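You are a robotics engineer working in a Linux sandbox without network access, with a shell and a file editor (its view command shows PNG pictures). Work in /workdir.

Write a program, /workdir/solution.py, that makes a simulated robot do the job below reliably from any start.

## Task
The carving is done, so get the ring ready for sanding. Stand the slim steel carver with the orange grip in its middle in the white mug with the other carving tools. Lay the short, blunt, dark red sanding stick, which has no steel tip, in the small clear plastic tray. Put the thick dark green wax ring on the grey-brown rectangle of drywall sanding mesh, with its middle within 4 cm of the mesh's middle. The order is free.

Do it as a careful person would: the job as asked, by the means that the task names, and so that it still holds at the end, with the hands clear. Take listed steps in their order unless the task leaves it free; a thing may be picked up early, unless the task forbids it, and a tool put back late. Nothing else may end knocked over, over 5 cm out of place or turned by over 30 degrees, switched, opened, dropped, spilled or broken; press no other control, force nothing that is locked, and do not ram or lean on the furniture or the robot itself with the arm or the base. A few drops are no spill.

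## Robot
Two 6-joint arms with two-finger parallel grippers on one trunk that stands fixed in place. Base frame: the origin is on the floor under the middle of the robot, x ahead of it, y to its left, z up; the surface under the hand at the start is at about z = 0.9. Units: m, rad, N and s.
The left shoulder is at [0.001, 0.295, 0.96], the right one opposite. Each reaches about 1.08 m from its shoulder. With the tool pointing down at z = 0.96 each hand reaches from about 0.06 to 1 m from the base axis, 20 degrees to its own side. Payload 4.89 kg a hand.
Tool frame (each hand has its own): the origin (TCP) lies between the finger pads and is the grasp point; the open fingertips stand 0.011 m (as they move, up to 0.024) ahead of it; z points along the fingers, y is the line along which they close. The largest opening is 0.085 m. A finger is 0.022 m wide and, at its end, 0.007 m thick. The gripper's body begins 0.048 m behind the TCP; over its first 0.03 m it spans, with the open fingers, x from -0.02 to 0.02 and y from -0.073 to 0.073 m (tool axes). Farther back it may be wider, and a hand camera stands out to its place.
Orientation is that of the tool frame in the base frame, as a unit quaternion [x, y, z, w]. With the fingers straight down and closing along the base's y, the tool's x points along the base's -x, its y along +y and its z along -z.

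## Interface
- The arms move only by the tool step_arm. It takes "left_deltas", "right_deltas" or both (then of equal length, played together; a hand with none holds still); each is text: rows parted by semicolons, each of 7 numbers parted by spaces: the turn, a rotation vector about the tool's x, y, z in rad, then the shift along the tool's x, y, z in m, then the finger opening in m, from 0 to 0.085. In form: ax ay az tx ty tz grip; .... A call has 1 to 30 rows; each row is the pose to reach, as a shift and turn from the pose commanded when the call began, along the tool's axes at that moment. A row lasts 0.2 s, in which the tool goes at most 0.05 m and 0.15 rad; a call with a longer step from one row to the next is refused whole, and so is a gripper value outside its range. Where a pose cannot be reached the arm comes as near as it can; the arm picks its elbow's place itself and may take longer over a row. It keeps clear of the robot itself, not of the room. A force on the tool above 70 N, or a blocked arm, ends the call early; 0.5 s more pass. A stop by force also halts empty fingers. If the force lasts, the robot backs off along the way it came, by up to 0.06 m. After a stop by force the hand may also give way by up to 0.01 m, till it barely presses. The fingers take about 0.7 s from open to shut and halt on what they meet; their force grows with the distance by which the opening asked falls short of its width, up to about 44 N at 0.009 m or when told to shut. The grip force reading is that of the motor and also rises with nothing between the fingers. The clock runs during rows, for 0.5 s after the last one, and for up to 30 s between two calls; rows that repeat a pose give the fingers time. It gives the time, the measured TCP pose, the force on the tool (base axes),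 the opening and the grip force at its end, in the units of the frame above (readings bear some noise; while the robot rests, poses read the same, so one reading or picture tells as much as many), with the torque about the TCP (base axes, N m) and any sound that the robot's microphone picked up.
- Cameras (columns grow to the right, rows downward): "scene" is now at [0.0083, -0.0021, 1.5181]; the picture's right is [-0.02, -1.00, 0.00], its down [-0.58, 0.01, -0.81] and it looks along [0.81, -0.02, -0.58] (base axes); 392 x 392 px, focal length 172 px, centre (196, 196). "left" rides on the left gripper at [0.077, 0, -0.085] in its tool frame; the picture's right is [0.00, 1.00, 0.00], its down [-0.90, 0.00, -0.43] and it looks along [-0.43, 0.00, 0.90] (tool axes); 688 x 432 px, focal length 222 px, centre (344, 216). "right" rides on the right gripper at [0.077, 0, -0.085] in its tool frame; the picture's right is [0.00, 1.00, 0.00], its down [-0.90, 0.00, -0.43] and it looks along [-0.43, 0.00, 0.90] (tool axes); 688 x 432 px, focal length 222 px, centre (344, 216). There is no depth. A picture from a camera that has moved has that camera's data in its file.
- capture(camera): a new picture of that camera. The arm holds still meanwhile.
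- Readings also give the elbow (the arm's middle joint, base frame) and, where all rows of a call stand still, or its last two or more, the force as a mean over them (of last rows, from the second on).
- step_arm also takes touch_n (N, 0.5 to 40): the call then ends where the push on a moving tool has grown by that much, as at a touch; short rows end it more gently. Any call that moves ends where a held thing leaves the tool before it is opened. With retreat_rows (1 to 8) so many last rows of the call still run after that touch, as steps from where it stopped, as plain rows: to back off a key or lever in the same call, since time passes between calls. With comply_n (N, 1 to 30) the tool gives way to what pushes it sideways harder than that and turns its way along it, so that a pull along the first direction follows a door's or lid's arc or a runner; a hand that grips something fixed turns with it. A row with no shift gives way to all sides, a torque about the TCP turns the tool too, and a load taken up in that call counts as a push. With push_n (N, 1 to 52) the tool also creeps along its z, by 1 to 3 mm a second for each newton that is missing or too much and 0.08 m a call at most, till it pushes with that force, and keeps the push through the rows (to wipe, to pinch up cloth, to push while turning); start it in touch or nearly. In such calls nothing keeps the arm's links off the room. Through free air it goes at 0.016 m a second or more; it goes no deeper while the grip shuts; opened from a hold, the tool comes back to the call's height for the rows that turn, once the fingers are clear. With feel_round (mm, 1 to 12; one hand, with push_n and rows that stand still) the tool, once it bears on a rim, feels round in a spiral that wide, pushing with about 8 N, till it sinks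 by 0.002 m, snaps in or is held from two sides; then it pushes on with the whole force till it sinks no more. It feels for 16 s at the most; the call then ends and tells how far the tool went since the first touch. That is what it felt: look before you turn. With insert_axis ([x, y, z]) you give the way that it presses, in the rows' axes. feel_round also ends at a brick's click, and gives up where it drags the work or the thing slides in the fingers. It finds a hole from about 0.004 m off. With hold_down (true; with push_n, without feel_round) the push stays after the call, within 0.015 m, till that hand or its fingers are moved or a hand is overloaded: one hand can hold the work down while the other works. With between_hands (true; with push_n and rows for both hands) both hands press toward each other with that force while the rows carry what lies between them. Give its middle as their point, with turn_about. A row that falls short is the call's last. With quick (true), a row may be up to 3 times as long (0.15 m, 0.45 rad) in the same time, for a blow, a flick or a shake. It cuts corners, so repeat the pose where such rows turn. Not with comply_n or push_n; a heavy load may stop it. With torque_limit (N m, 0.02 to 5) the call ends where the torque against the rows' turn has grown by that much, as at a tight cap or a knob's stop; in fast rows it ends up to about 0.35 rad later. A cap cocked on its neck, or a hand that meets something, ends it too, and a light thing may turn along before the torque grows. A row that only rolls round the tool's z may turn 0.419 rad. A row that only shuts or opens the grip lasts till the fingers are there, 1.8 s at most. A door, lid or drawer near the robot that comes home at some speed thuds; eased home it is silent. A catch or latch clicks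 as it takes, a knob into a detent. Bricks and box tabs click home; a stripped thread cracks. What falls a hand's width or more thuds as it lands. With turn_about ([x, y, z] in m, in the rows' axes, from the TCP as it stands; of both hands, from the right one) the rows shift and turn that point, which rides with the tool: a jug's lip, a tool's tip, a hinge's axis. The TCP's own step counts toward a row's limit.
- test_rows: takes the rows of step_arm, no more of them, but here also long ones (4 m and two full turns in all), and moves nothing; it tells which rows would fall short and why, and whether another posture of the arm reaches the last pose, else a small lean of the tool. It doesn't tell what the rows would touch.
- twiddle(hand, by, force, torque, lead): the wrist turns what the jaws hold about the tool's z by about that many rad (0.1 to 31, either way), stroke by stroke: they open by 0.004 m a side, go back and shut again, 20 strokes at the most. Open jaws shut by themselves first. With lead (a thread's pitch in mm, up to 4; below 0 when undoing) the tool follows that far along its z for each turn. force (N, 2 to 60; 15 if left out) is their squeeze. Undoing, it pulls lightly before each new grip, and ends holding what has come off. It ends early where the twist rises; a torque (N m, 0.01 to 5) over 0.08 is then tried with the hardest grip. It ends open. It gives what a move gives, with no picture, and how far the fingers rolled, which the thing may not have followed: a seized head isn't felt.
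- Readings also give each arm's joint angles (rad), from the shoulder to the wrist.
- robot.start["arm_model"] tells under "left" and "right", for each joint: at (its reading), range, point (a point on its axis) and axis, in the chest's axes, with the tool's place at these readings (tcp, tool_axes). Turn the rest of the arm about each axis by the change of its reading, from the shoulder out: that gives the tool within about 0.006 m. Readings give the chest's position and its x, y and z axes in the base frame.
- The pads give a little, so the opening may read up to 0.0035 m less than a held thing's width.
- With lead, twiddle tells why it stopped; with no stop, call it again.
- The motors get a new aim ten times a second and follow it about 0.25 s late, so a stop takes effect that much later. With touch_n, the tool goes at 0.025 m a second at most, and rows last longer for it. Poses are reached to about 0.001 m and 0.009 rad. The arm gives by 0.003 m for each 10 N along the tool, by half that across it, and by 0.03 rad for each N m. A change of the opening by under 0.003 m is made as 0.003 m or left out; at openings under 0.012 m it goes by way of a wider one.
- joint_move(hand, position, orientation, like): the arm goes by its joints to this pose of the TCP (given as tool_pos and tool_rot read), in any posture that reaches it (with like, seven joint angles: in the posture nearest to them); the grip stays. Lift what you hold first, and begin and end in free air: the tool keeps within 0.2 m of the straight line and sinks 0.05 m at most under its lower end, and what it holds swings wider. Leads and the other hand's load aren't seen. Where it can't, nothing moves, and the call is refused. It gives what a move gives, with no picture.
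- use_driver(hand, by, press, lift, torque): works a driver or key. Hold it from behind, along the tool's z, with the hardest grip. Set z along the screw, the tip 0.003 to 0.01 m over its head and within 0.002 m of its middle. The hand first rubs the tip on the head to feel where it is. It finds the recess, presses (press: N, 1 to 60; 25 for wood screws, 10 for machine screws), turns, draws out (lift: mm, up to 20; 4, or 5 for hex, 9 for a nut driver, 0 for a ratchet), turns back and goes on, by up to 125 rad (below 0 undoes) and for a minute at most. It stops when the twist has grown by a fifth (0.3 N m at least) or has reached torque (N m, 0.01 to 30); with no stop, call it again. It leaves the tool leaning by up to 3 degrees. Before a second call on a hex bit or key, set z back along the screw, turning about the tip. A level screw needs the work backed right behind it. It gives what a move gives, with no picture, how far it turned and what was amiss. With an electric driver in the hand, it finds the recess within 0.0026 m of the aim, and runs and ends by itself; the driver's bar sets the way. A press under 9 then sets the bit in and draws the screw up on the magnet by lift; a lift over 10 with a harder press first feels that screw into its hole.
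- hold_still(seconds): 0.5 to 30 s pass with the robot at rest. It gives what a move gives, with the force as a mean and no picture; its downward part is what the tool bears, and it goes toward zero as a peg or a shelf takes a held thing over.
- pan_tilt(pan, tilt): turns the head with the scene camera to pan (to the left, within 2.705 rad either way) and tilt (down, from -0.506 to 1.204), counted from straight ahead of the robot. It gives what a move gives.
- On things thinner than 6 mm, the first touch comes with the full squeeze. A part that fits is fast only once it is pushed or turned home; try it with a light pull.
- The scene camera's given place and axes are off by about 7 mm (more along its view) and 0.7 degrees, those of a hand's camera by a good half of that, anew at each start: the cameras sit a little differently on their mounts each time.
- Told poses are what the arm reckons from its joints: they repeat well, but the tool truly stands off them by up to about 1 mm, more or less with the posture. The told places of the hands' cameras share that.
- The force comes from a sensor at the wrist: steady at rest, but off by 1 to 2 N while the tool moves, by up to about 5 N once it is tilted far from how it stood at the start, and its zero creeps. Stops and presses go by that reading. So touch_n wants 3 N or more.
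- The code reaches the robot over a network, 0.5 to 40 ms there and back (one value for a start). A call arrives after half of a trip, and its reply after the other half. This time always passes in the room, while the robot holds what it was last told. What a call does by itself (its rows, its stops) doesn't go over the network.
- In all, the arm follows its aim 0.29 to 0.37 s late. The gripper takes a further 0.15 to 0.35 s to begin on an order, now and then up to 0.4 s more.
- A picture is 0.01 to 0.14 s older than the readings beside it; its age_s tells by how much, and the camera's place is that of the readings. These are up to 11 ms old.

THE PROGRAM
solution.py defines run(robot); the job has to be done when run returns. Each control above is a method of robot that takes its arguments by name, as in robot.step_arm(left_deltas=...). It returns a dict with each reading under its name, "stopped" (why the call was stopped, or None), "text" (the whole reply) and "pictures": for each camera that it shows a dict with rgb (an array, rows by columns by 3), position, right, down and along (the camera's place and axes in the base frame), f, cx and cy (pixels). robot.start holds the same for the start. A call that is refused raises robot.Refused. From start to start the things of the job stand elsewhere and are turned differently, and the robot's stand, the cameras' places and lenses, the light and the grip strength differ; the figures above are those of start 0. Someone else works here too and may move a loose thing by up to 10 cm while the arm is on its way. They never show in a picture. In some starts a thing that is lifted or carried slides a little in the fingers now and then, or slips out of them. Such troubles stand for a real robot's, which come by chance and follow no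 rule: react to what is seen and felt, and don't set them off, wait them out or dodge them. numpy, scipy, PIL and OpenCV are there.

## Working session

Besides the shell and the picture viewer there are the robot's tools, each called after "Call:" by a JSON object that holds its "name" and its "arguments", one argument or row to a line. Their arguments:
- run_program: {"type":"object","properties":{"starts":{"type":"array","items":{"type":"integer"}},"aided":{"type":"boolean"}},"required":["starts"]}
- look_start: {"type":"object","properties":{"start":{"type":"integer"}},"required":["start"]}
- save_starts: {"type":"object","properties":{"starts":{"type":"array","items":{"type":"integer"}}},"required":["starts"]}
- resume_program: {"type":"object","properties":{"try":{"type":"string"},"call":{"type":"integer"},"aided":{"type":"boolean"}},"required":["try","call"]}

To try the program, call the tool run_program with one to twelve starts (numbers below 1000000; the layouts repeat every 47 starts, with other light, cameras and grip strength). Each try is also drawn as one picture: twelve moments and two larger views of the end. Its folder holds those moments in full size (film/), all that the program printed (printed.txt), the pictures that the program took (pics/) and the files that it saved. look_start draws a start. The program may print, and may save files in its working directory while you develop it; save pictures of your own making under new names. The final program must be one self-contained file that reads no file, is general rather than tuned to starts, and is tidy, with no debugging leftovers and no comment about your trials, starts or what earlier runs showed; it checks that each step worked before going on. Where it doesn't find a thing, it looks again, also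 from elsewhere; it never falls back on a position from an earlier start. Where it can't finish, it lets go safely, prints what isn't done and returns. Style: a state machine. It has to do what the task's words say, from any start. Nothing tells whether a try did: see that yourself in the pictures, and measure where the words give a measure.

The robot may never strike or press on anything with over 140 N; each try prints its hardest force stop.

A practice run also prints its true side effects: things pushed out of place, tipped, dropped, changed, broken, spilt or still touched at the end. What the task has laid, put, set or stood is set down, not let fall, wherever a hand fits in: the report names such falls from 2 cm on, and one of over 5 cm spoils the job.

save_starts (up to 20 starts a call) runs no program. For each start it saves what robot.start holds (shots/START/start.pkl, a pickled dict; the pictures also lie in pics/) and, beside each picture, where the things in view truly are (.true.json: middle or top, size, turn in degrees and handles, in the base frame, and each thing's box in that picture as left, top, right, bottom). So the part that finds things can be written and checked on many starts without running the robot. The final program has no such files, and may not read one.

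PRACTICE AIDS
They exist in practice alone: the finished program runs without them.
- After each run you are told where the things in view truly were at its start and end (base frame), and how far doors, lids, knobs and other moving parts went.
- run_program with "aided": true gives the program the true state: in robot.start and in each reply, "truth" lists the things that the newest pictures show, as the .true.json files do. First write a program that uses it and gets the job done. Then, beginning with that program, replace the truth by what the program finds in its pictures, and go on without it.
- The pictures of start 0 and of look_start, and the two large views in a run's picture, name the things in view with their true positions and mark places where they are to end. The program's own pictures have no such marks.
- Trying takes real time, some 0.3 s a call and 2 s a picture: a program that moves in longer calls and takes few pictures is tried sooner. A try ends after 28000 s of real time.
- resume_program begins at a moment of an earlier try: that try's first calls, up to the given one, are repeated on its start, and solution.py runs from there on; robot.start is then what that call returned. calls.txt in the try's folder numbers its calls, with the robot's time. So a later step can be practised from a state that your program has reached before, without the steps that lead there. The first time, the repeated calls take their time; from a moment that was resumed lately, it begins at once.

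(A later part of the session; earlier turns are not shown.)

Call:
{"name": "run_program", "arguments": {
  "starts": [203,218,228,229,230,232,233,234,235,239]
}}

```text
start 203: the program ran to its end; ended at 185 s after 91 calls; force stops 0; side effects: none; picture: runs/017_start203/film.png
truly, at the start (base frame, m): spoon carver middle [0.575, -0.475, 0.904], turned -22.0 degrees; mug top [0.827, -0.36, 0.906], turned -135.0 degrees; sanding stick middle [0.893, -0.107, 0.908], turned -142.0 degrees; clear box top [0.91, -0.234, 0.904], turned 77.0 degrees; wax ring blank middle [0.997, 0.335, 0.902], turned -115.0 degrees; drywall sanding screen middle [0.764, -0.198, 0.9], its own corners [[0.792, -0.099, 0.9], [0.667, -0.233, 0.9], [0.735, -0.297, 0.9], [0.86, -0.162, 0.9]], 100% lying open
truly, at the end (base frame, m): mug top [0.827, -0.361, 0.906], turned -134.0 degrees; sanding stick middle [0.909, -0.234, 0.912], turned 179.0 degrees; clear box top [0.91, -0.234, 0.904], turned 77.0 degrees; wax ring blank middle [0.763, -0.198, 0.907], turned -142.0 degrees; drywall sanding screen middle [0.764, -0.198, 0.9], its own corners [[0.792, -0.099, 0.9], [0.667, -0.233, 0.9], [0.735, -0.297, 0.9], [0.86, -0.162, 0.9]], 100% lying open; flat wax file middle [0.62, -0.575, 0.906], turned -133.0 degrees; round file middle [0.652, -0.599, 0.906], turned -134.0 degrees; wax ring blank middle [0.725, -0.477, 0.904], turned -135.0 degrees; wax tablet middle [0.502, -0.714, 0.906], turned -127.0 degrees; wax stock drawer middle [0.546, -0.565, 0.777], slid to 0.0 (shut 0.0, open 0.34); bench brush middle [0.675, -0.633, 0.909], turned -135.0 degrees; wax ring blank middle [0.753, -0.52, 0.906], turned -135.0 degrees; tool mug middle [0.814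, -0.374, 0.948], turned -134.0 degrees
truly, parts that move: top stack drawer slides from 0 (shut) to 340 (open) mm: 0 at the start, 0 to 0 on the way, 0 at the end; vice screw turns from 0 (shut) to 3060 (open) degrees: 0 at the start, 0 to 0 on the way, 0 at the end; ball bur turns from 0 (shut) to 360 (open) degrees: 0 at the start, 0 to 0 on the way, 0 at the end; vice jaw slides from 0 (shut) to 34 (open) mm: 0 at the start, 0 to 0 on the way, 0 at the end; pencil drawer slides from 0 (shut) to 280 (open) mm: 0 at the start, 0 to 0 on the way, 0 at the end; small right drawer slides from 0 (shut) to 220 (open) mm: 0 at the start, 0 to 0 on the way, 0 at the end; wax stock drawer slides from 0 (shut) to 340 (open) mm: 0 at the start, 0 to 0 on the way, 0 at the end; thumb screw turns from 0 (shut) to 360 (open) degrees: 0 at the start, 0 to 0 on the way, 0 at the end
done: lay the sanding stick in the clear tray
done: stand the orange carver in the mug
done: put the green wax ring on the sanding mesh

start 218: the program ran to its end; ended at 191 s after 90 calls; force stops 0; side effects: none; picture: runs/017_start218/film.png
truly, at the start (base frame, m): spoon carver middle [0.497, -0.31, 0.904], turned -77.0 degrees; mug top [0.721, -0.325, 0.906], turned -135.0 degrees; sanding stick middle [0.783, -0.076, 0.908], turned -174.0 degrees; clear box top [0.906, -0.22, 0.904], turned 68.0 degrees; wax ring blank middle [0.891, 0.37, 0.902], turned -115.0 degrees; drywall sanding screen middle [0.658, -0.163, 0.9], its own corners [[0.686, -0.063, 0.9], [0.561, -0.198, 0.9], [0.629, -0.262, 0.9], [0.754, -0.127, 0.9]], 100% lying open; wax carver middle [0.706, -0.319, 0.972], turned -116.0 degrees; wax carver middle [0.712, -0.341, 0.972], turned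 -121.0 degrees; wax carver middle [0.731, -0.311, 0.973], turned -117.0 degrees; wax carver middle [0.736, -0.332, 0.972], turned -115.0 degrees; tool mug middle [0.708, -0.338, 0.948], turned -135.0 degrees; wax ring blank middle [0.619, -0.442, 0.904], turned -135.0 degrees; flat wax file middle [0.514, -0.54, 0.906], turned -133.0 degrees; wax ring blank middle [0.647, -0.484, 0.906], turned -135.0 degrees; round file middle [0.546, -0.564, 0.906], turned -134.0 degrees; bench brush middle [0.569, -0.597, 0.909], turned -135.0 degrees
truly, at the end (base frame, m): spoon carver middle [0.723, -0.32, 0.976], turned 100.0 degrees; mug top [0.721, -0.325, 0.906], turned -135.0 degrees; sanding stick middle [0.906, -0.219, 0.912], turned 158.0 degrees; clear box top [0.906, -0.22, 0.904], turned 68.0 degrees; wax ring blank middle [0.659, -0.162, 0.907], turned -133.0 degrees; drywall sanding screen middle [0.658, -0.163, 0.9], its own corners [[0.686, -0.063, 0.9], [0.561, -0.198, 0.9], [0.629, -0.262, 0.9], [0.754, -0.127, 0.9]], 100% lying open; flat wax file middle [0.514, -0.54, 0.906], turned -133.0 degrees; round file middle [0.546, -0.564, 0.906], turned -134.0 degrees; wax ring blank middle [0.619, -0.442, 0.904], turned -135.0 degrees; wax ring blank middle [0.647, -0.484, 0.906], turned -135.0 degrees; bench brush middle [0.569, -0.597, 0.909], turned -135.0 degrees; wax carver middle [0.711, -0.341, 0.972], turned -122.0 degrees; wax carver middle [0.706, -0.319, 0.972], turned -115.0 degrees; wax tablet middle [0.396, -0.679, 0.906], turned -127.0 degrees; tool mug middle [0.708, -0.338, 0.948], turned -135.0 degrees; wax carver middle [0.736, -0.332, 0.972], turned -114.0 degrees
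truly, parts that move: vice screw turns from 0 (shut) to 3060 (open) degrees: 0 at the start, 0 to 0 on the way, 0 at the end; vice jaw slides from 0 (shut) to 34 (open) mm: 0 at the start, 0 to 0 on the way, 0 at the end; ball bur turns from 0 (shut) to 360 (open) degrees: 0 at the start, 0 to 0 on the way, 0 at the end; pencil drawer slides from 0 (shut) to 280 (open) mm: 0 at the start, 0 to 0 on the way, 0 at the end; top stack drawer slides from 0 (shut) to 340 (open) mm: 0 at the start, 0 to 0 on the way, 0 at the end; small right drawer slides from 0 (shut) to 220 (open) mm: 0 at the start, 0 to 0 on the way, 0 at the end; wax stock drawer slides from 0 (shut) to 340 (open) mm: 0 at the start, 0 to 0 on the way, 0 at the end; micromotor switch turns from 0 (shut) to -24 (open) degrees: -0 at the start, -0 to -0 on the way, -0 at the end
done: lay the sanding stick in the clear tray
done: stand the orange carver in the mug
done: put the green wax ring on the sanding mesh

start 228: the program ran to its end; ended at 198 s after 92 calls; force stops 0; side effects: none; picture: runs/017_start228/film.png
truly, at the start (base frame, m): spoon carver middle [0.409, -0.349, 0.904], turned -168.0 degrees; mug top [0.827, -0.29, 0.906], turned -135.0 degrees; sanding stick middle [0.839, -0.17, 0.908], turned 116.0 degrees; clear box top [1.01, -0.189, 0.904], turned 72.0 degrees; wax ring blank middle [0.997, 0.405, 0.902], turned -115.0 degrees; drywall sanding screen middle [0.764, -0.127, 0.9], its own corners [[0.792, -0.028, 0.9], [0.667, -0.163, 0.9], [0.735, -0.226, 0.9], [0.86, -0.092, 0.9]], 100% lying open; flat wax file middle [0.62, -0.505, 0.906], turned -133.0 degrees; wax ring blank middle [0.725, -0.407, 0.904], turned -135.0 degrees; round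 file middle [0.652, -0.528, 0.906], turned -134.0 degrees; wax carver middle [0.818, -0.306, 0.972], turned -121.0 degrees; wax ring blank middle [0.753, -0.449, 0.906], turned -135.0 degrees; wax carver middle [0.812, -0.284, 0.972], turned -116.0 degrees; bench brush middle [0.675, -0.562, 0.909], turned -135.0 degrees; wax carver middle [0.842, -0.296, 0.972], turned -115.0 degrees; tool mug middle [0.814, -0.303, 0.948], turned -135.0 degrees; wax carver middle [0.837, -0.276, 0.973], turned -117.0 degrees
truly, at the end (base frame, m): spoon carver middle [0.829, -0.285, 0.975], turned 96.0 degrees; mug top [0.827, -0.29, 0.906], turned -135.0 degrees; sanding stick middle [1.014, -0.19, 0.912], turned -8.0 degrees; clear box top [1.01, -0.189, 0.904], turned 72.0 degrees; wax ring blank middle [0.763, -0.127, 0.907], turned -142.0 degrees; drywall sanding screen middle [0.764, -0.127, 0.9], its own corners [[0.792, -0.028, 0.9], [0.667, -0.163, 0.9], [0.735, -0.226, 0.9], [0.86, -0.092, 0.9]], 100% lying open; flat wax file middle [0.62, -0.505, 0.906], turned -133.0 degrees; wax tablet middle [0.502, -0.643, 0.906], turned -127.0 degrees; round file middle [0.652, -0.528, 0.906], turned -134.0 degrees; bench brush middle [0.675, -0.562, 0.909], turned -135.0 degrees; wax ring blank middle [0.725, -0.407, 0.904], turned -135.0 degrees; wax stock drawer middle [0.546, -0.494, 0.777], slid to 0.0 (shut 0.0, open 0.34); scale power button middle [0.407, -0.742, 0.919], slid to -0.0 (shut 0.0, open 0.002); wax ring blank middle [0.753, -0.449, 0.906], turned -135.0 degrees; wax pen middle [0.691, -0.652, 0.92], turned -135.0 degrees; polish tin middle [0.516, -0.757, 0.908], turned -135.0 degrees
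truly, parts that move: wax stock drawer slides from 0 (shut) to 340 (open) mm: 0 at the start, 0 to 0 on the way, 0 at the end; top stack drawer slides from 0 (shut) to 340 (open) mm: 0 at the start, 0 to 0 on the way, 0 at the end; vice screw turns from 0 (shut) to 3060 (open) degrees: 0 at the start, 0 to 0 on the way, 0 at the end; vice jaw slides from 0 (shut) to 34 (open) mm: 0 at the start, 0 to 0 on the way, 0 at the end; ball bur turns from 0 (shut) to 360 (open) degrees: 0 at the start, 0 to 0 on the way, 0 at the end; end drawer slides from 0 (shut) to 340 (open) mm: 0 at the start, 0 to 0 on the way, 0 at the end; scale power button slides from 0 (shut) to 2 (open) mm: -0 at the start, -0 to -0 on the way, -0 at the end; tare button slides from 0 (shut) to 2 (open) mm: -0 at the start, -0 to -0 on the way, -0 at the end
done: lay the sanding stick in the clear tray
done: stand the orange carver in the mug
done: put the green wax ring on the sanding mesh

start 229: the program ran to its end; ended at 194 s after 90 calls; force stops 0; side effects: none; picture: runs/017_start229/film.png
truly, at the start (base frame, m): spoon carver middle [0.437, -0.531, 0.904], turned 67.0 degrees; mug top [0.721, -0.325, 0.906], turned -135.0 degrees; sanding stick middle [0.762, 0.035, 0.908], turned -156.0 degrees; clear box top [0.992, -0.17, 0.904], turned 61.0 degrees; wax ring blank middle [0.891, 0.37, 0.902], turned -115.0 degrees; drywall sanding screen middle [0.658, -0.163, 0.9], its own corners [[0.686, -0.063, 0.9], [0.561, -0.198, 0.9], [0.629, -0.262, 0.9], [0.754, -0.127, 0.9]], 100% lying open; wax carver middle [0.712, -0.341, 0.972], turned -121.0 degrees; wax carver middle [0.706, -0.319, 0.972], turned -116.0 degrees; wax carver middle [0.736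, -0.332, 0.972], turned -115.0 degrees; wax carver middle [0.731, -0.311, 0.973], turned -117.0 degrees; tool mug middle [0.708, -0.338, 0.948], turned -135.0 degrees; wax ring blank middle [0.619, -0.442, 0.904], turned -135.0 degrees; flat wax file middle [0.514, -0.54, 0.906], turned -133.0 degrees; wax ring blank middle [0.647, -0.484, 0.906], turned -135.0 degrees; round file middle [0.546, -0.564, 0.906], turned -134.0 degrees
truly, at the end (base frame, m): spoon carver middle [0.723, -0.319, 0.976], turned -71.0 degrees; mug top [0.721, -0.325, 0.906], turned -135.0 degrees; sanding stick middle [0.993, -0.171, 0.912], turned 150.0 degrees; clear box top [0.992, -0.17, 0.904], turned 61.0 degrees; wax ring blank middle [0.658, -0.162, 0.907], turned -130.0 degrees; drywall sanding screen middle [0.658, -0.163, 0.9], its own corners [[0.686, -0.063, 0.9], [0.561, -0.198, 0.9], [0.629, -0.262, 0.9], [0.754, -0.127, 0.9]], 100% lying open; flat wax file middle [0.514, -0.54, 0.906], turned -133.0 degrees; round file middle [0.546, -0.564, 0.906], turned -134.0 degrees; wax ring blank middle [0.619, -0.442, 0.904], turned -135.0 degrees; wax ring blank middle [0.647, -0.484, 0.906], turned -135.0 degrees; bench brush middle [0.569, -0.597, 0.909], turned -135.0 degrees; wax carver middle [0.711, -0.341, 0.972], turned -121.0 degrees; wax carver middle [0.706, -0.319, 0.972], turned -116.0 degrees; wax tablet middle [0.396, -0.679, 0.906], turned -127.0 degrees; tool mug middle [0.708, -0.338, 0.948], turned -135.0 degrees; wax carver middle [0.736, -0.332, 0.972], turned -113.0 degrees
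truly, parts that move: vice screw turns from 0 (shut) to 3060 (open) degrees: 0 at the start, 0 to 0 on the way, 0 at the end; vice jaw slides from 0 (shut) to 34 (open) mm: 0 at the start, 0 to 0 on the way, 0 at the end; ball bur turns from 0 (shut) to 360 (open) degrees: 0 at the start, 0 to 0 on the way, 0 at the end; pencil drawer slides from 0 (shut) to 280 (open) mm: 0 at the start, 0 to 0 on the way, 0 at the end; small right drawer slides from 0 (shut) to 220 (open) mm: 0 at the start, 0 to 0 on the way, 0 at the end; wax stock drawer slides from 0 (shut) to 340 (open) mm: 0 at the start, 0 to 0 on the way, 0 at the end; top stack drawer slides from 0 (shut) to 340 (open) mm: 0 at the start, 0 to 0 on the way, 0 at the end; thumb screw turns from 0 (shut) to 360 (open) degrees: 0 at the start, 0 to 0 on the way, 0 at the end
done: lay the sanding stick in the clear tray
done: stand the orange carver in the mug
done: put the green wax ring on the sanding mesh

start 230: the program ran to its end; ended at 199 s after 90 calls; force stops 0; side effects: none; picture: runs/017_start230/film.png
truly, at the start (base frame, m): spoon carver middle [0.376, -0.454, 0.904], turned -147.0 degrees; mug top [0.792, -0.325, 0.906], turned -135.0 degrees; sanding stick middle [0.781, -0.024, 0.908], turned 50.0 degrees; clear box top [0.999, -0.196, 0.904], turned -74.0 degrees; wax ring blank middle [0.961, 0.37, 0.902], turned -115.0 degrees; drywall sanding screen middle [0.728, -0.162, 0.9], its own corners [[0.757, -0.063, 0.9], [0.632, -0.198, 0.9], [0.7, -0.261, 0.9], [0.825, -0.127, 0.9]], 100% lying open
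truly, at the end (base frame, m): spoon carver middle [0.794, -0.32, 0.976], turned 97.0 degrees; mug top [0.792, -0.325, 0.906], turned -135.0 degrees; sanding stick middle [1.003, -0.195, 0.912], turned 6.0 degrees; clear box top [0.999, -0.196, 0.904], turned -74.0 degrees; wax ring blank middle [0.728, -0.163, 0.907], turned -162.0 degrees; drywall sanding screen middle [0.728, -0.162, 0.9], its own corners [[0.757, -0.063, 0.9], [0.632, -0.198, 0.9], [0.7, -0.261, 0.9], [0.825, -0.127, 0.9]], 100% lying open; flat wax file middle [0.584, -0.54, 0.906], turned -133.0 degrees; round file middle [0.617, -0.564, 0.906], turned -134.0 degrees; wax ring blank middle [0.69, -0.442, 0.904], turned -135.0 degrees; wax tablet middle [0.467, -0.679, 0.906], turned -127.0 degrees; bench brush middle [0.64, -0.597, 0.909], turned -135.0 degrees; wax ring blank middle [0.718, -0.484, 0.906], turned -135.0 degrees; wax stock drawer middle [0.511, -0.53, 0.777], slid to 0.0 (shut 0.0, open 0.34); wax carver middle [0.782, -0.341, 0.972], turned -119.0 degrees; wax carver middle [0.777, -0.319, 0.972], turned -115.0 degrees; tool mug middle [0.779, -0.338, 0.948], turned -135.0 degrees
truly, parts that move: wax stock drawer slides from 0 (shut) to 340 (open) mm: 0 at the start, 0 to 0 on the way, 0 at the end; vice screw turns from 0 (shut) to 3060 (open) degrees: 0 at the start, 0 to 0 on the way, 0 at the end; ball bur turns from 0 (shut) to 360 (open) degrees: 0 at the start, 0 to 0 on the way, 0 at the end; vice jaw slides from 0 (shut) to 34 (open) mm: 0 at the start, 0 to 0 on the way, 0 at the end; pencil drawer slides from 0 (shut) to 280 (open) mm: 0 at the start, 0 to 0 on the way, 0 at the end; top stack drawer slides from 0 (shut) to 340 (open) mm: 0 at the start, 0 to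 0 on the way, 0 at the end; small right drawer slides from 0 (shut) to 220 (open) mm: 0 at the start, 0 to 0 on the way, 0 at the end; scale power button slides from 0 (shut) to 2 (open) mm: -0 at the start, -0 to -0 on the way, -0 at the end
done: lay the sanding stick in the clear tray
done: stand the orange carver in the mug
done: put the green wax ring on the sanding mesh

start 232: the program ran to its end; ended at 185 s after 92 calls; force stops 0; side effects: none; picture: runs/017_start232/film.png
truly, at the start (base frame, m): spoon carver middle [0.487, -0.331, 0.904], turned 16.0 degrees; mug top [0.757, -0.29, 0.906], turned -135.0 degrees; sanding stick middle [0.689, 0.008, 0.908], turned 69.0 degrees; clear box top [0.91, -0.101, 0.904], turned 66.0 degrees; wax ring blank middle [0.926, 0.405, 0.902], turned -115.0 degrees; drywall sanding screen middle [0.693, -0.127, 0.9], its own corners [[0.722, -0.028, 0.9], [0.596, -0.163, 0.9], [0.664, -0.226, 0.9], [0.79, -0.092, 0.9]], 100% lying open; flat wax file middle [0.549, -0.505, 0.906], turned -133.0 degrees; wax carver middle [0.747, -0.306, 0.972], turned -121.0 degrees; wax carver middle [0.742, -0.283, 0.972], turned -116.0 degrees; wax ring blank middle [0.654, -0.406, 0.904], turned -135.0 degrees; wax carver middle [0.771, -0.296, 0.972], turned -115.0 degrees; wax carver middle [0.767, -0.276, 0.973], turned -117.0 degrees; tool mug middle [0.743, -0.303, 0.948], turned -135.0 degrees; round file middle [0.582, -0.528, 0.906], turned -134.0 degrees; wax ring blank middle [0.682, -0.449, 0.906], turned -135.0 degrees
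truly, at the end (base frame, m): spoon carver middle [0.757, -0.259, 0.98], turned 25.0 degrees; mug top [0.757, -0.29, 0.906], turned -135.0 degrees; sanding stick middle [0.91, -0.101, 0.912], turned -25.0 degrees; clear box top [0.91, -0.101, 0.904], turned 66.0 degrees; wax ring blank middle [0.693, -0.127, 0.907], turned -135.0 degrees; drywall sanding screen middle [0.693, -0.127, 0.9], its own corners [[0.722, -0.028, 0.9], [0.596, -0.163, 0.9], [0.664, -0.226, 0.9], [0.79, -0.092, 0.9]], 100% lying open; flat wax file middle [0.549, -0.505, 0.906], turned -133.0 degrees; round file middle [0.582, -0.528, 0.906], turned -134.0 degrees; wax ring blank middle [0.654, -0.406, 0.904], turned -135.0 degrees; wax tablet middle [0.431, -0.643, 0.906], turned -127.0 degrees; bench brush middle [0.605, -0.562, 0.909], turned -135.0 degrees; wax ring blank middle [0.682, -0.449, 0.906], turned -135.0 degrees; wax stock drawer middle [0.475, -0.494, 0.777], slid to 0.0 (shut 0.0, open 0.34); wax carver middle [0.747, -0.306, 0.972], turned -122.0 degrees; wax pen middle [0.621, -0.652, 0.92], turned -135.0 degrees; wax carver middle [0.742, -0.283, 0.972], turned -116.0 degrees
truly, parts that move: vice screw turns from 0 (shut) to 3060 (open) degrees: 0 at the start, 0 to 0 on the way, 0 at the end; vice jaw slides from 0 (shut) to 34 (open) mm: 0 at the start, 0 to 0 on the way, 0 at the end; ball bur turns from 0 (shut) to 360 (open) degrees: 0 at the start, 0 to 0 on the way, 0 at the end; pencil drawer slides from 0 (shut) to 280 (open) mm: 0 at the start, 0 to 0 on the way, 0 at the end; top stack drawer slides from 0 (shut) to 340 (open) mm: 0 at the start, 0 to 0 on the way, 0 at the end; small right drawer slides from 0 (shut) to 220 (open) mm: 0 at the start,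 0 to 0 on the way, 0 at the end; second stack drawer slides from 0 (shut) to 340 (open) mm: 0 at the start, 0 to 0 on the way, 0 at the end; wax stock drawer slides from 0 (shut) to 340 (open) mm: 0 at the start, 0 to 0 on the way, 0 at the end
done: lay the sanding stick in the clear tray
done: stand the orange carver in the mug
done: put the green wax ring on the sanding mesh

start 233: the program ran to its end; ended at 191 s after 94 calls; force stops 0; side effects: none; picture: runs/017_start233/film.png
truly, at the start (base frame, m): spoon carver middle [0.505, -0.41, 0.904], turned 101.0 degrees; mug top [0.757, -0.36, 0.906], turned -135.0 degrees; sanding stick middle [0.748, -0.031, 0.908], turned 135.0 degrees; clear box top [0.819, -0.246, 0.904], turned -119.0 degrees; wax ring blank middle [0.926, 0.335, 0.902], turned -115.0 degrees; drywall sanding screen middle [0.693, -0.198, 0.9], its own corners [[0.722, -0.099, 0.9], [0.596, -0.233, 0.9], [0.664, -0.297, 0.9], [0.79, -0.162, 0.9]], 100% lying open; wax carver middle [0.747, -0.376, 0.972], turned -121.0 degrees; wax carver middle [0.742, -0.354, 0.972], turned -116.0 degrees; wax carver middle [0.771, -0.367, 0.972], turned -115.0 degrees; wax ring blank middle [0.654, -0.477, 0.904], turned -135.0 degrees; wax carver middle [0.767, -0.346, 0.973], turned -117.0 degrees; tool mug middle [0.744, -0.374, 0.948], turned -135.0 degrees; flat wax file middle [0.549, -0.575, 0.906], turned -133.0 degrees; wax ring blank middle [0.682, -0.52, 0.906], turned -135.0 degrees; round file middle [0.582, -0.599, 0.906], turned -134.0 degrees; bench brush middle [0.605, -0.633, 0.909], turned -135.0 degrees
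truly, at the end (base frame, m): spoon carver middle [0.759, -0.355, 0.976], turned -74.0 degrees; mug top [0.757, -0.36, 0.906], turned -135.0 degrees; sanding stick middle [0.82, -0.246, 0.912], turned -29.0 degrees; clear box top [0.819, -0.246, 0.904], turned -119.0 degrees; wax ring blank middle [0.691, -0.198, 0.907], turned -130.0 degrees; drywall sanding screen middle [0.693, -0.198, 0.9], its own corners [[0.722, -0.099, 0.9], [0.596, -0.233, 0.9], [0.664, -0.297, 0.9], [0.79, -0.162, 0.9]], 100% lying open; flat wax file middle [0.549, -0.575, 0.906], turned -133.0 degrees; wax ring blank middle [0.654, -0.477, 0.904], turned -135.0 degrees; round file middle [0.582, -0.599, 0.906], turned -134.0 degrees; wax ring blank middle [0.682, -0.52, 0.906], turned -135.0 degrees; wax carver middle [0.747, -0.376, 0.972], turned -121.0 degrees; bench brush middle [0.605, -0.633, 0.909], turned -135.0 degrees; wax carver middle [0.742, -0.354, 0.972], turned -116.0 degrees; tool mug middle [0.744, -0.374, 0.948], turned -135.0 degrees; wax carver middle [0.771, -0.367, 0.972], turned -113.0 degrees; wax tablet middle [0.431, -0.714, 0.906], turned -127.0 degrees
truly, parts that move: vice screw turns from 0 (shut) to 3060 (open) degrees: 0 at the start, 0 to 0 on the way, 0 at the end; vice jaw slides from 0 (shut) to 34 (open) mm: 0 at the start, 0 to 0 on the way, 0 at the end; ball bur turns from 0 (shut) to 360 (open) degrees: 0 at the start, 0 to 0 on the way, 0 at the end; pencil drawer slides from 0 (shut) to 280 (open) mm: 0 at the start, 0 to 0 on the way, 0 at the end; tweezer leg turns from 0 (shut) to 5 (open) degrees: -0 at the start, -0 to -0 on the way, -0 at the end; top stack drawer slides from 0 (shut) to 340 (open) mm: 0 at the start, 0 to 0 on the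 way, 0 at the end; small right drawer slides from 0 (shut) to 220 (open) mm: 0 at the start, 0 to 0 on the way, 0 at the end; wax stock drawer slides from 0 (shut) to 340 (open) mm: 0 at the start, 0 to 0 on the way, 0 at the end
done: lay the sanding stick in the clear tray
done: stand the orange carver in the mug
done: put the green wax ring on the sanding mesh

start 234: the program ran to its end; ended at 197 s after 97 calls; force stops 0; side effects: none; picture: runs/017_start234/film.png
truly, at the start (base frame, m): spoon carver middle [0.393, -0.389, 0.904], turned -108.0 degrees; mug top [0.827, -0.29, 0.906], turned -135.0 degrees; sanding stick middle [0.755, -0.004, 0.908], turned -40.0 degrees; clear box top [0.953, -0.185, 0.904], turned 165.0 degrees; wax ring blank middle [0.997, 0.405, 0.902], turned -115.0 degrees; drywall sanding screen middle [0.764, -0.127, 0.9], its own corners [[0.792, -0.028, 0.9], [0.667, -0.163, 0.9], [0.735, -0.226, 0.9], [0.86, -0.092, 0.9]], 100% lying open; flat wax file middle [0.62, -0.505, 0.906], turned -133.0 degrees; wax ring blank middle [0.725, -0.406, 0.904], turned -135.0 degrees; round file middle [0.652, -0.528, 0.906], turned -134.0 degrees
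truly, at the end (base frame, m): mug top [0.827, -0.29, 0.906], turned -135.0 degrees; sanding stick middle [0.952, -0.185, 0.912], turned -105.0 degrees; clear box top [0.953, -0.185, 0.904], turned 165.0 degrees; wax ring blank middle [0.764, -0.128, 0.907], turned -142.0 degrees; drywall sanding screen middle [0.764, -0.127, 0.9], its own corners [[0.792, -0.028, 0.9], [0.667, -0.163, 0.9], [0.735, -0.226, 0.9], [0.86, -0.092, 0.9]], 100% lying open; flat wax file middle [0.62, -0.505, 0.906], turned -133.0 degrees; wax tablet middle [0.502, -0.643, 0.906], turned -127.0 degrees; round file middle [0.652, -0.528, 0.906], turned -134.0 degrees; bench brush middle [0.675, -0.562, 0.909], turned -135.0 degrees; wax ring blank middle [0.725, -0.406, 0.904], turned -135.0 degrees; wax stock drawer middle [0.546, -0.494, 0.777], slid to 0.0 (shut 0.0, open 0.34); scale power button middle [0.407, -0.742, 0.919], slid to -0.0 (shut 0.0, open 0.002); wax ring blank middle [0.753, -0.449, 0.906], turned -135.0 degrees; wax pen middle [0.691, -0.652, 0.92], turned -135.0 degrees; polish tin middle [0.516, -0.757, 0.908], turned -135.0 degrees; wax pen rest middle [0.68, -0.663, 0.911], turned -135.0 degrees
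truly, parts that move: wax stock drawer slides from 0 (shut) to 340 (open) mm: 0 at the start, 0 to 0 on the way, 0 at the end; vice screw turns from 0 (shut) to 3060 (open) degrees: 0 at the start, 0 to 0 on the way, 0 at the end; ball bur turns from 0 (shut) to 360 (open) degrees: 0 at the start, 0 to 0 on the way, 0 at the end; vice jaw slides from 0 (shut) to 34 (open) mm: 0 at the start, 0 to 0 on the way, 0 at the end; top stack drawer slides from 0 (shut) to 340 (open) mm: 0 at the start, 0 to 0 on the way, 0 at the end; pencil drawer slides from 0 (shut) to 280 (open) mm: 0 at the start, 0 to 0 on the way, 0 at the end; small right drawer slides from 0 (shut) to 220 (open) mm: 0 at the start, 0 to 0 on the way, 0 at the end; second stack drawer slides from 0 (shut) to 340 (open) mm: 0 at the start, 0 to 0 on the way, 0 at the end
done: lay the sanding stick in the clear tray
done: stand the orange carver in the mug
done: put the green wax ring on the sanding mesh

start 235: the program ran to its end; ended at 206 s after 90 calls; force stops 0; side effects: none; picture: runs/017_start235/film.png
truly, at the start (base frame, m): spoon carver middle [0.578, -0.365, 0.904], turned -131.0 degrees; mug top [0.721, -0.325, 0.906], turned -135.0 degrees; sanding stick middle [0.764, 0.04, 0.908], turned 176.0 degrees; clear box top [0.98, -0.186, 0.904], turned 159.0 degrees; wax ring blank middle [0.891, 0.37, 0.902], turned -115.0 degrees; drywall sanding screen middle [0.658, -0.163, 0.9], its own corners [[0.686, -0.063, 0.9], [0.561, -0.198, 0.9], [0.629, -0.262, 0.9], [0.754, -0.127, 0.9]], 100% lying open; wax carver middle [0.712, -0.341, 0.972], turned -121.0 degrees; wax carver middle [0.706, -0.319, 0.972], turned -116.0 degrees; flat wax file middle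 [0.514, -0.54, 0.906], turned -133.0 degrees; wax ring blank middle [0.619, -0.442, 0.904], turned -135.0 degrees; wax carver middle [0.736, -0.332, 0.972], turned -115.0 degrees; wax carver middle [0.731, -0.311, 0.973], turned -117.0 degrees; tool mug middle [0.708, -0.338, 0.948], turned -135.0 degrees; round file middle [0.546, -0.564, 0.906], turned -134.0 degrees; wax ring blank middle [0.647, -0.484, 0.906], turned -135.0 degrees
truly, at the end (base frame, m): spoon carver middle [0.72, -0.331, 0.976], turned 94.0 degrees; mug top [0.721, -0.325, 0.906], turned -135.0 degrees; sanding stick middle [0.979, -0.185, 0.912], turned 68.0 degrees; clear box top [0.98, -0.186, 0.904], turned 159.0 degrees; wax ring blank middle [0.658, -0.164, 0.907], turned -134.0 degrees; drywall sanding screen middle [0.658, -0.163, 0.9], its own corners [[0.686, -0.064, 0.9], [0.561, -0.198, 0.9], [0.629, -0.262, 0.9], [0.754, -0.127, 0.9]], 100% lying open; flat wax file middle [0.514, -0.54, 0.906], turned -133.0 degrees; round file middle [0.546, -0.564, 0.906], turned -134.0 degrees; wax ring blank middle [0.619, -0.442, 0.904], turned -135.0 degrees; wax ring blank middle [0.647, -0.484, 0.906], turned -135.0 degrees; bench brush middle [0.569, -0.597, 0.909], turned -135.0 degrees; wax carver middle [0.711, -0.341, 0.972], turned -122.0 degrees; wax carver middle [0.707, -0.318, 0.973], turned -112.0 degrees; wax tablet middle [0.396, -0.679, 0.906], turned -127.0 degrees; tool mug middle [0.708, -0.338, 0.948], turned -135.0 degrees; wax carver middle [0.736, -0.331, 0.972], turned -115.0 degrees
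truly, parts that move: vice screw turns from 0 (shut) to 3060 (open) degrees: 0 at the start, 0 to 0 on the way, 0 at the end; vice jaw slides from 0 (shut) to 34 (open) mm: 0 at the start, 0 to 0 on the way, 0 at the end; ball bur turns from 0 (shut) to 360 (open) degrees: 0 at the start, 0 to 0 on the way, 0 at the end; ball bur turns from 0 (shut) to 360 (open) degrees: 0 at the start, 0 to 0 on the way, 0 at the end; pencil drawer slides from 0 (shut) to 280 (open) mm: 0 at the start, 0 to 0 on the way, 0 at the end; small right drawer slides from 0 (shut) to 220 (open) mm: 0 at the start, 0 to 0 on the way, 0 at the end; thumb screw turns from 0 (shut) to 360 (open) degrees: 0 at the start, 0 to 0 on the way, 0 at the end; top stack drawer slides from 0 (shut) to 340 (open) mm: 0 at the start, 0 to 0 on the way, 0 at the end
done: lay the sanding stick in the clear tray
done: stand the orange carver in the mug
done: put the green wax ring on the sanding mesh

start 239: the program ran to its end; ended at 184 s after 94 calls; force stops 0; side effects: none; picture: runs/017_start239/film.png
truly, at the start (base frame, m): spoon carver middle [0.529, -0.381, 0.904], turned -129.0 degrees; mug top [0.827, -0.36, 0.906], turned -135.0 degrees; sanding stick middle [0.947, -0.09, 0.908], turned 154.0 degrees; clear box top [0.927, -0.245, 0.904], turned 93.0 degrees; drywall sanding screen middle [0.764, -0.198, 0.9], its own corners [[0.792, -0.099, 0.9], [0.667, -0.233, 0.9], [0.735, -0.297, 0.9], [0.86, -0.162, 0.9]], 100% lying open
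truly, at the end (base frame, m): mug top [0.827, -0.36, 0.906], turned -135.0 degrees; sanding stick middle [0.928, -0.246, 0.912], turned -177.0 degrees; clear box top [0.927, -0.245, 0.904], turned 93.0 degrees; wax ring blank middle [0.762, -0.195, 0.907], turned -141.0 degrees; drywall sanding screen middle [0.764, -0.198, 0.9], its own corners [[0.792, -0.099, 0.9], [0.667, -0.233, 0.9], [0.735, -0.297, 0.9], [0.86, -0.162, 0.9]], 100% lying open; flat wax file middle [0.62, -0.575, 0.906], turned -133.0 degrees; round file middle [0.652, -0.599, 0.906], turned -134.0 degrees; wax ring blank middle [0.725, -0.477, 0.904], turned -135.0 degrees; wax tablet middle [0.502, -0.714, 0.906], turned -127.0 degrees; wax stock drawer middle [0.546, -0.565, 0.777], slid to 0.0 (shut 0.0, open 0.34); bench brush middle [0.675, -0.633, 0.909], turned -135.0 degrees; wax ring blank middle [0.753, -0.52, 0.906], turned -135.0 degrees; tool mug middle [0.814, -0.374, 0.948], turned -135.0 degrees
truly, parts that move: top stack drawer slides from 0 (shut) to 340 (open) mm: 0 at the start, 0 to 0 on the way, 0 at the end; vice screw turns from 0 (shut) to 3060 (open) degrees: 0 at the start, 0 to 0 on the way, 0 at the end; ball bur turns from 0 (shut) to 360 (open) degrees: 0 at the start, 0 to 0 on the way, 0 at the end; vice jaw slides from 0 (shut) to 34 (open) mm: 0 at the start, 0 to 0 on the way, 0 at the end; pencil drawer slides from 0 (shut) to 280 (open) mm: 0 at the start, 0 to 0 on the way, 0 at the end; small right drawer slides from 0 (shut) to 220 (open) mm: 0 at the start, 0 to 0 on the way, 0 at the end; wax stock drawer slides from 0 (shut) to 340 (open) mm: 0 at the start, 0 to 0 on the way, 0 at the end; thumb screw turns from 0 (shut) to 360 (open) degrees: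 0 at the start, 0 to 0 on the way, 0 at the end
done: lay the sanding stick in the clear tray
done: stand the orange carver in the mug
done: put the green wax ring on the sanding mesh
```

```bash
cd /workdir/dev; md5sum ../solution.py; ls ../runs/017_start203/pics | tail -6; python3 - <<'E'
import glob,numpy as np,cv2
rows=[[],[],[]]
for r in sorted(glob.glob('/workdir/runs/017_start*')):
    R=sorted(glob.glob(r+'/pics/*right*.png')); L=sorted(glob.glob(r+'/pics/*left*.png'))
    for row,f,h in zip(rows,(R[-1],R[-2],L[-1]),(105,105,150)):
        im=cv2.resize(cv2.imread(f)[158-h:158+h,344-h:344+h],(190,190),interpolation=cv2.INTER_AREA)
        cv2.putText(im,r[-3:],(3,14),0,.5,(0,255,255),1); row.append(im)
cv2.imwrite('a.png',np.vstack([np.hstack(x[i:i+5]) for i in(0,5) for x in rows]))
E
```

```text
f75441b0341c710a0bd0ed3d73b807eb  ../solution.py
108_right.json
108_right.png
110_right.json
110_right.png
113_right.json
113_right.png
```

View /workdir/dev/a.png

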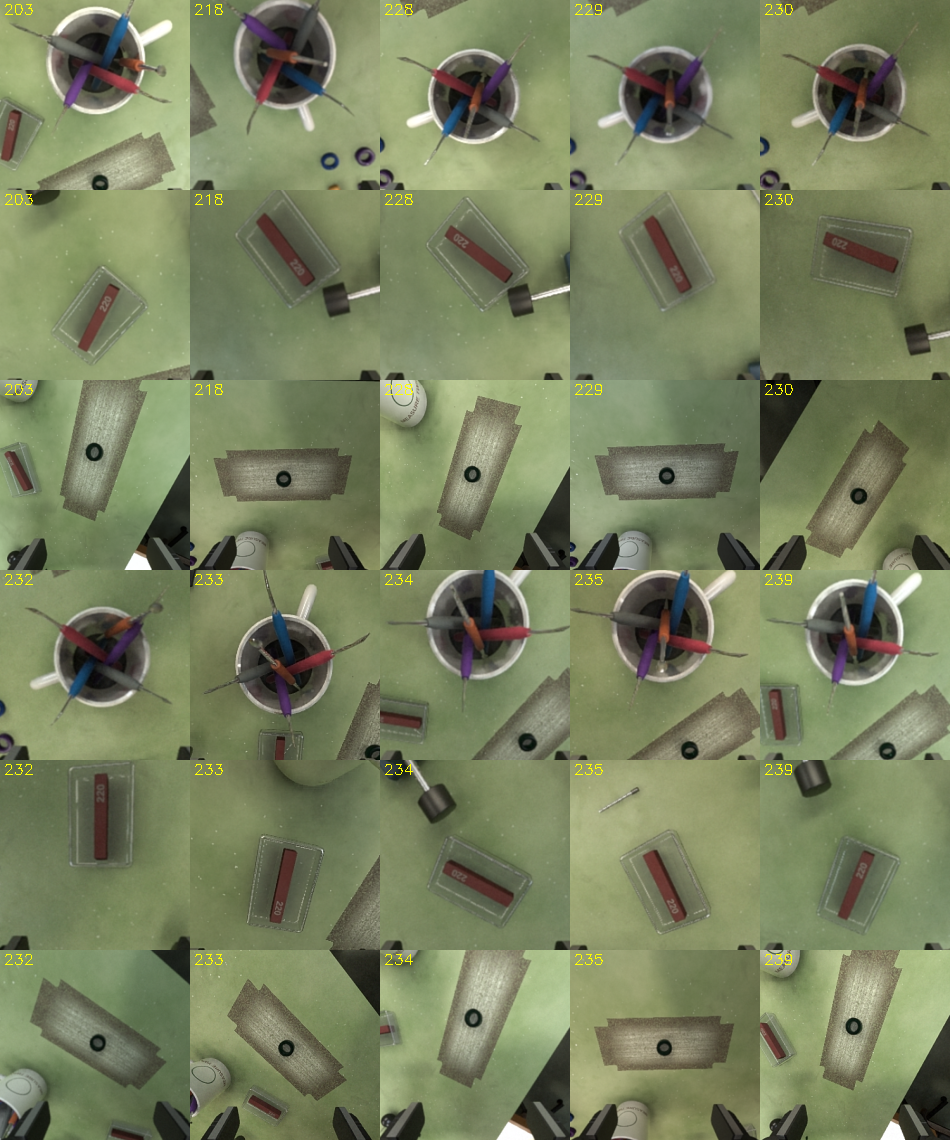

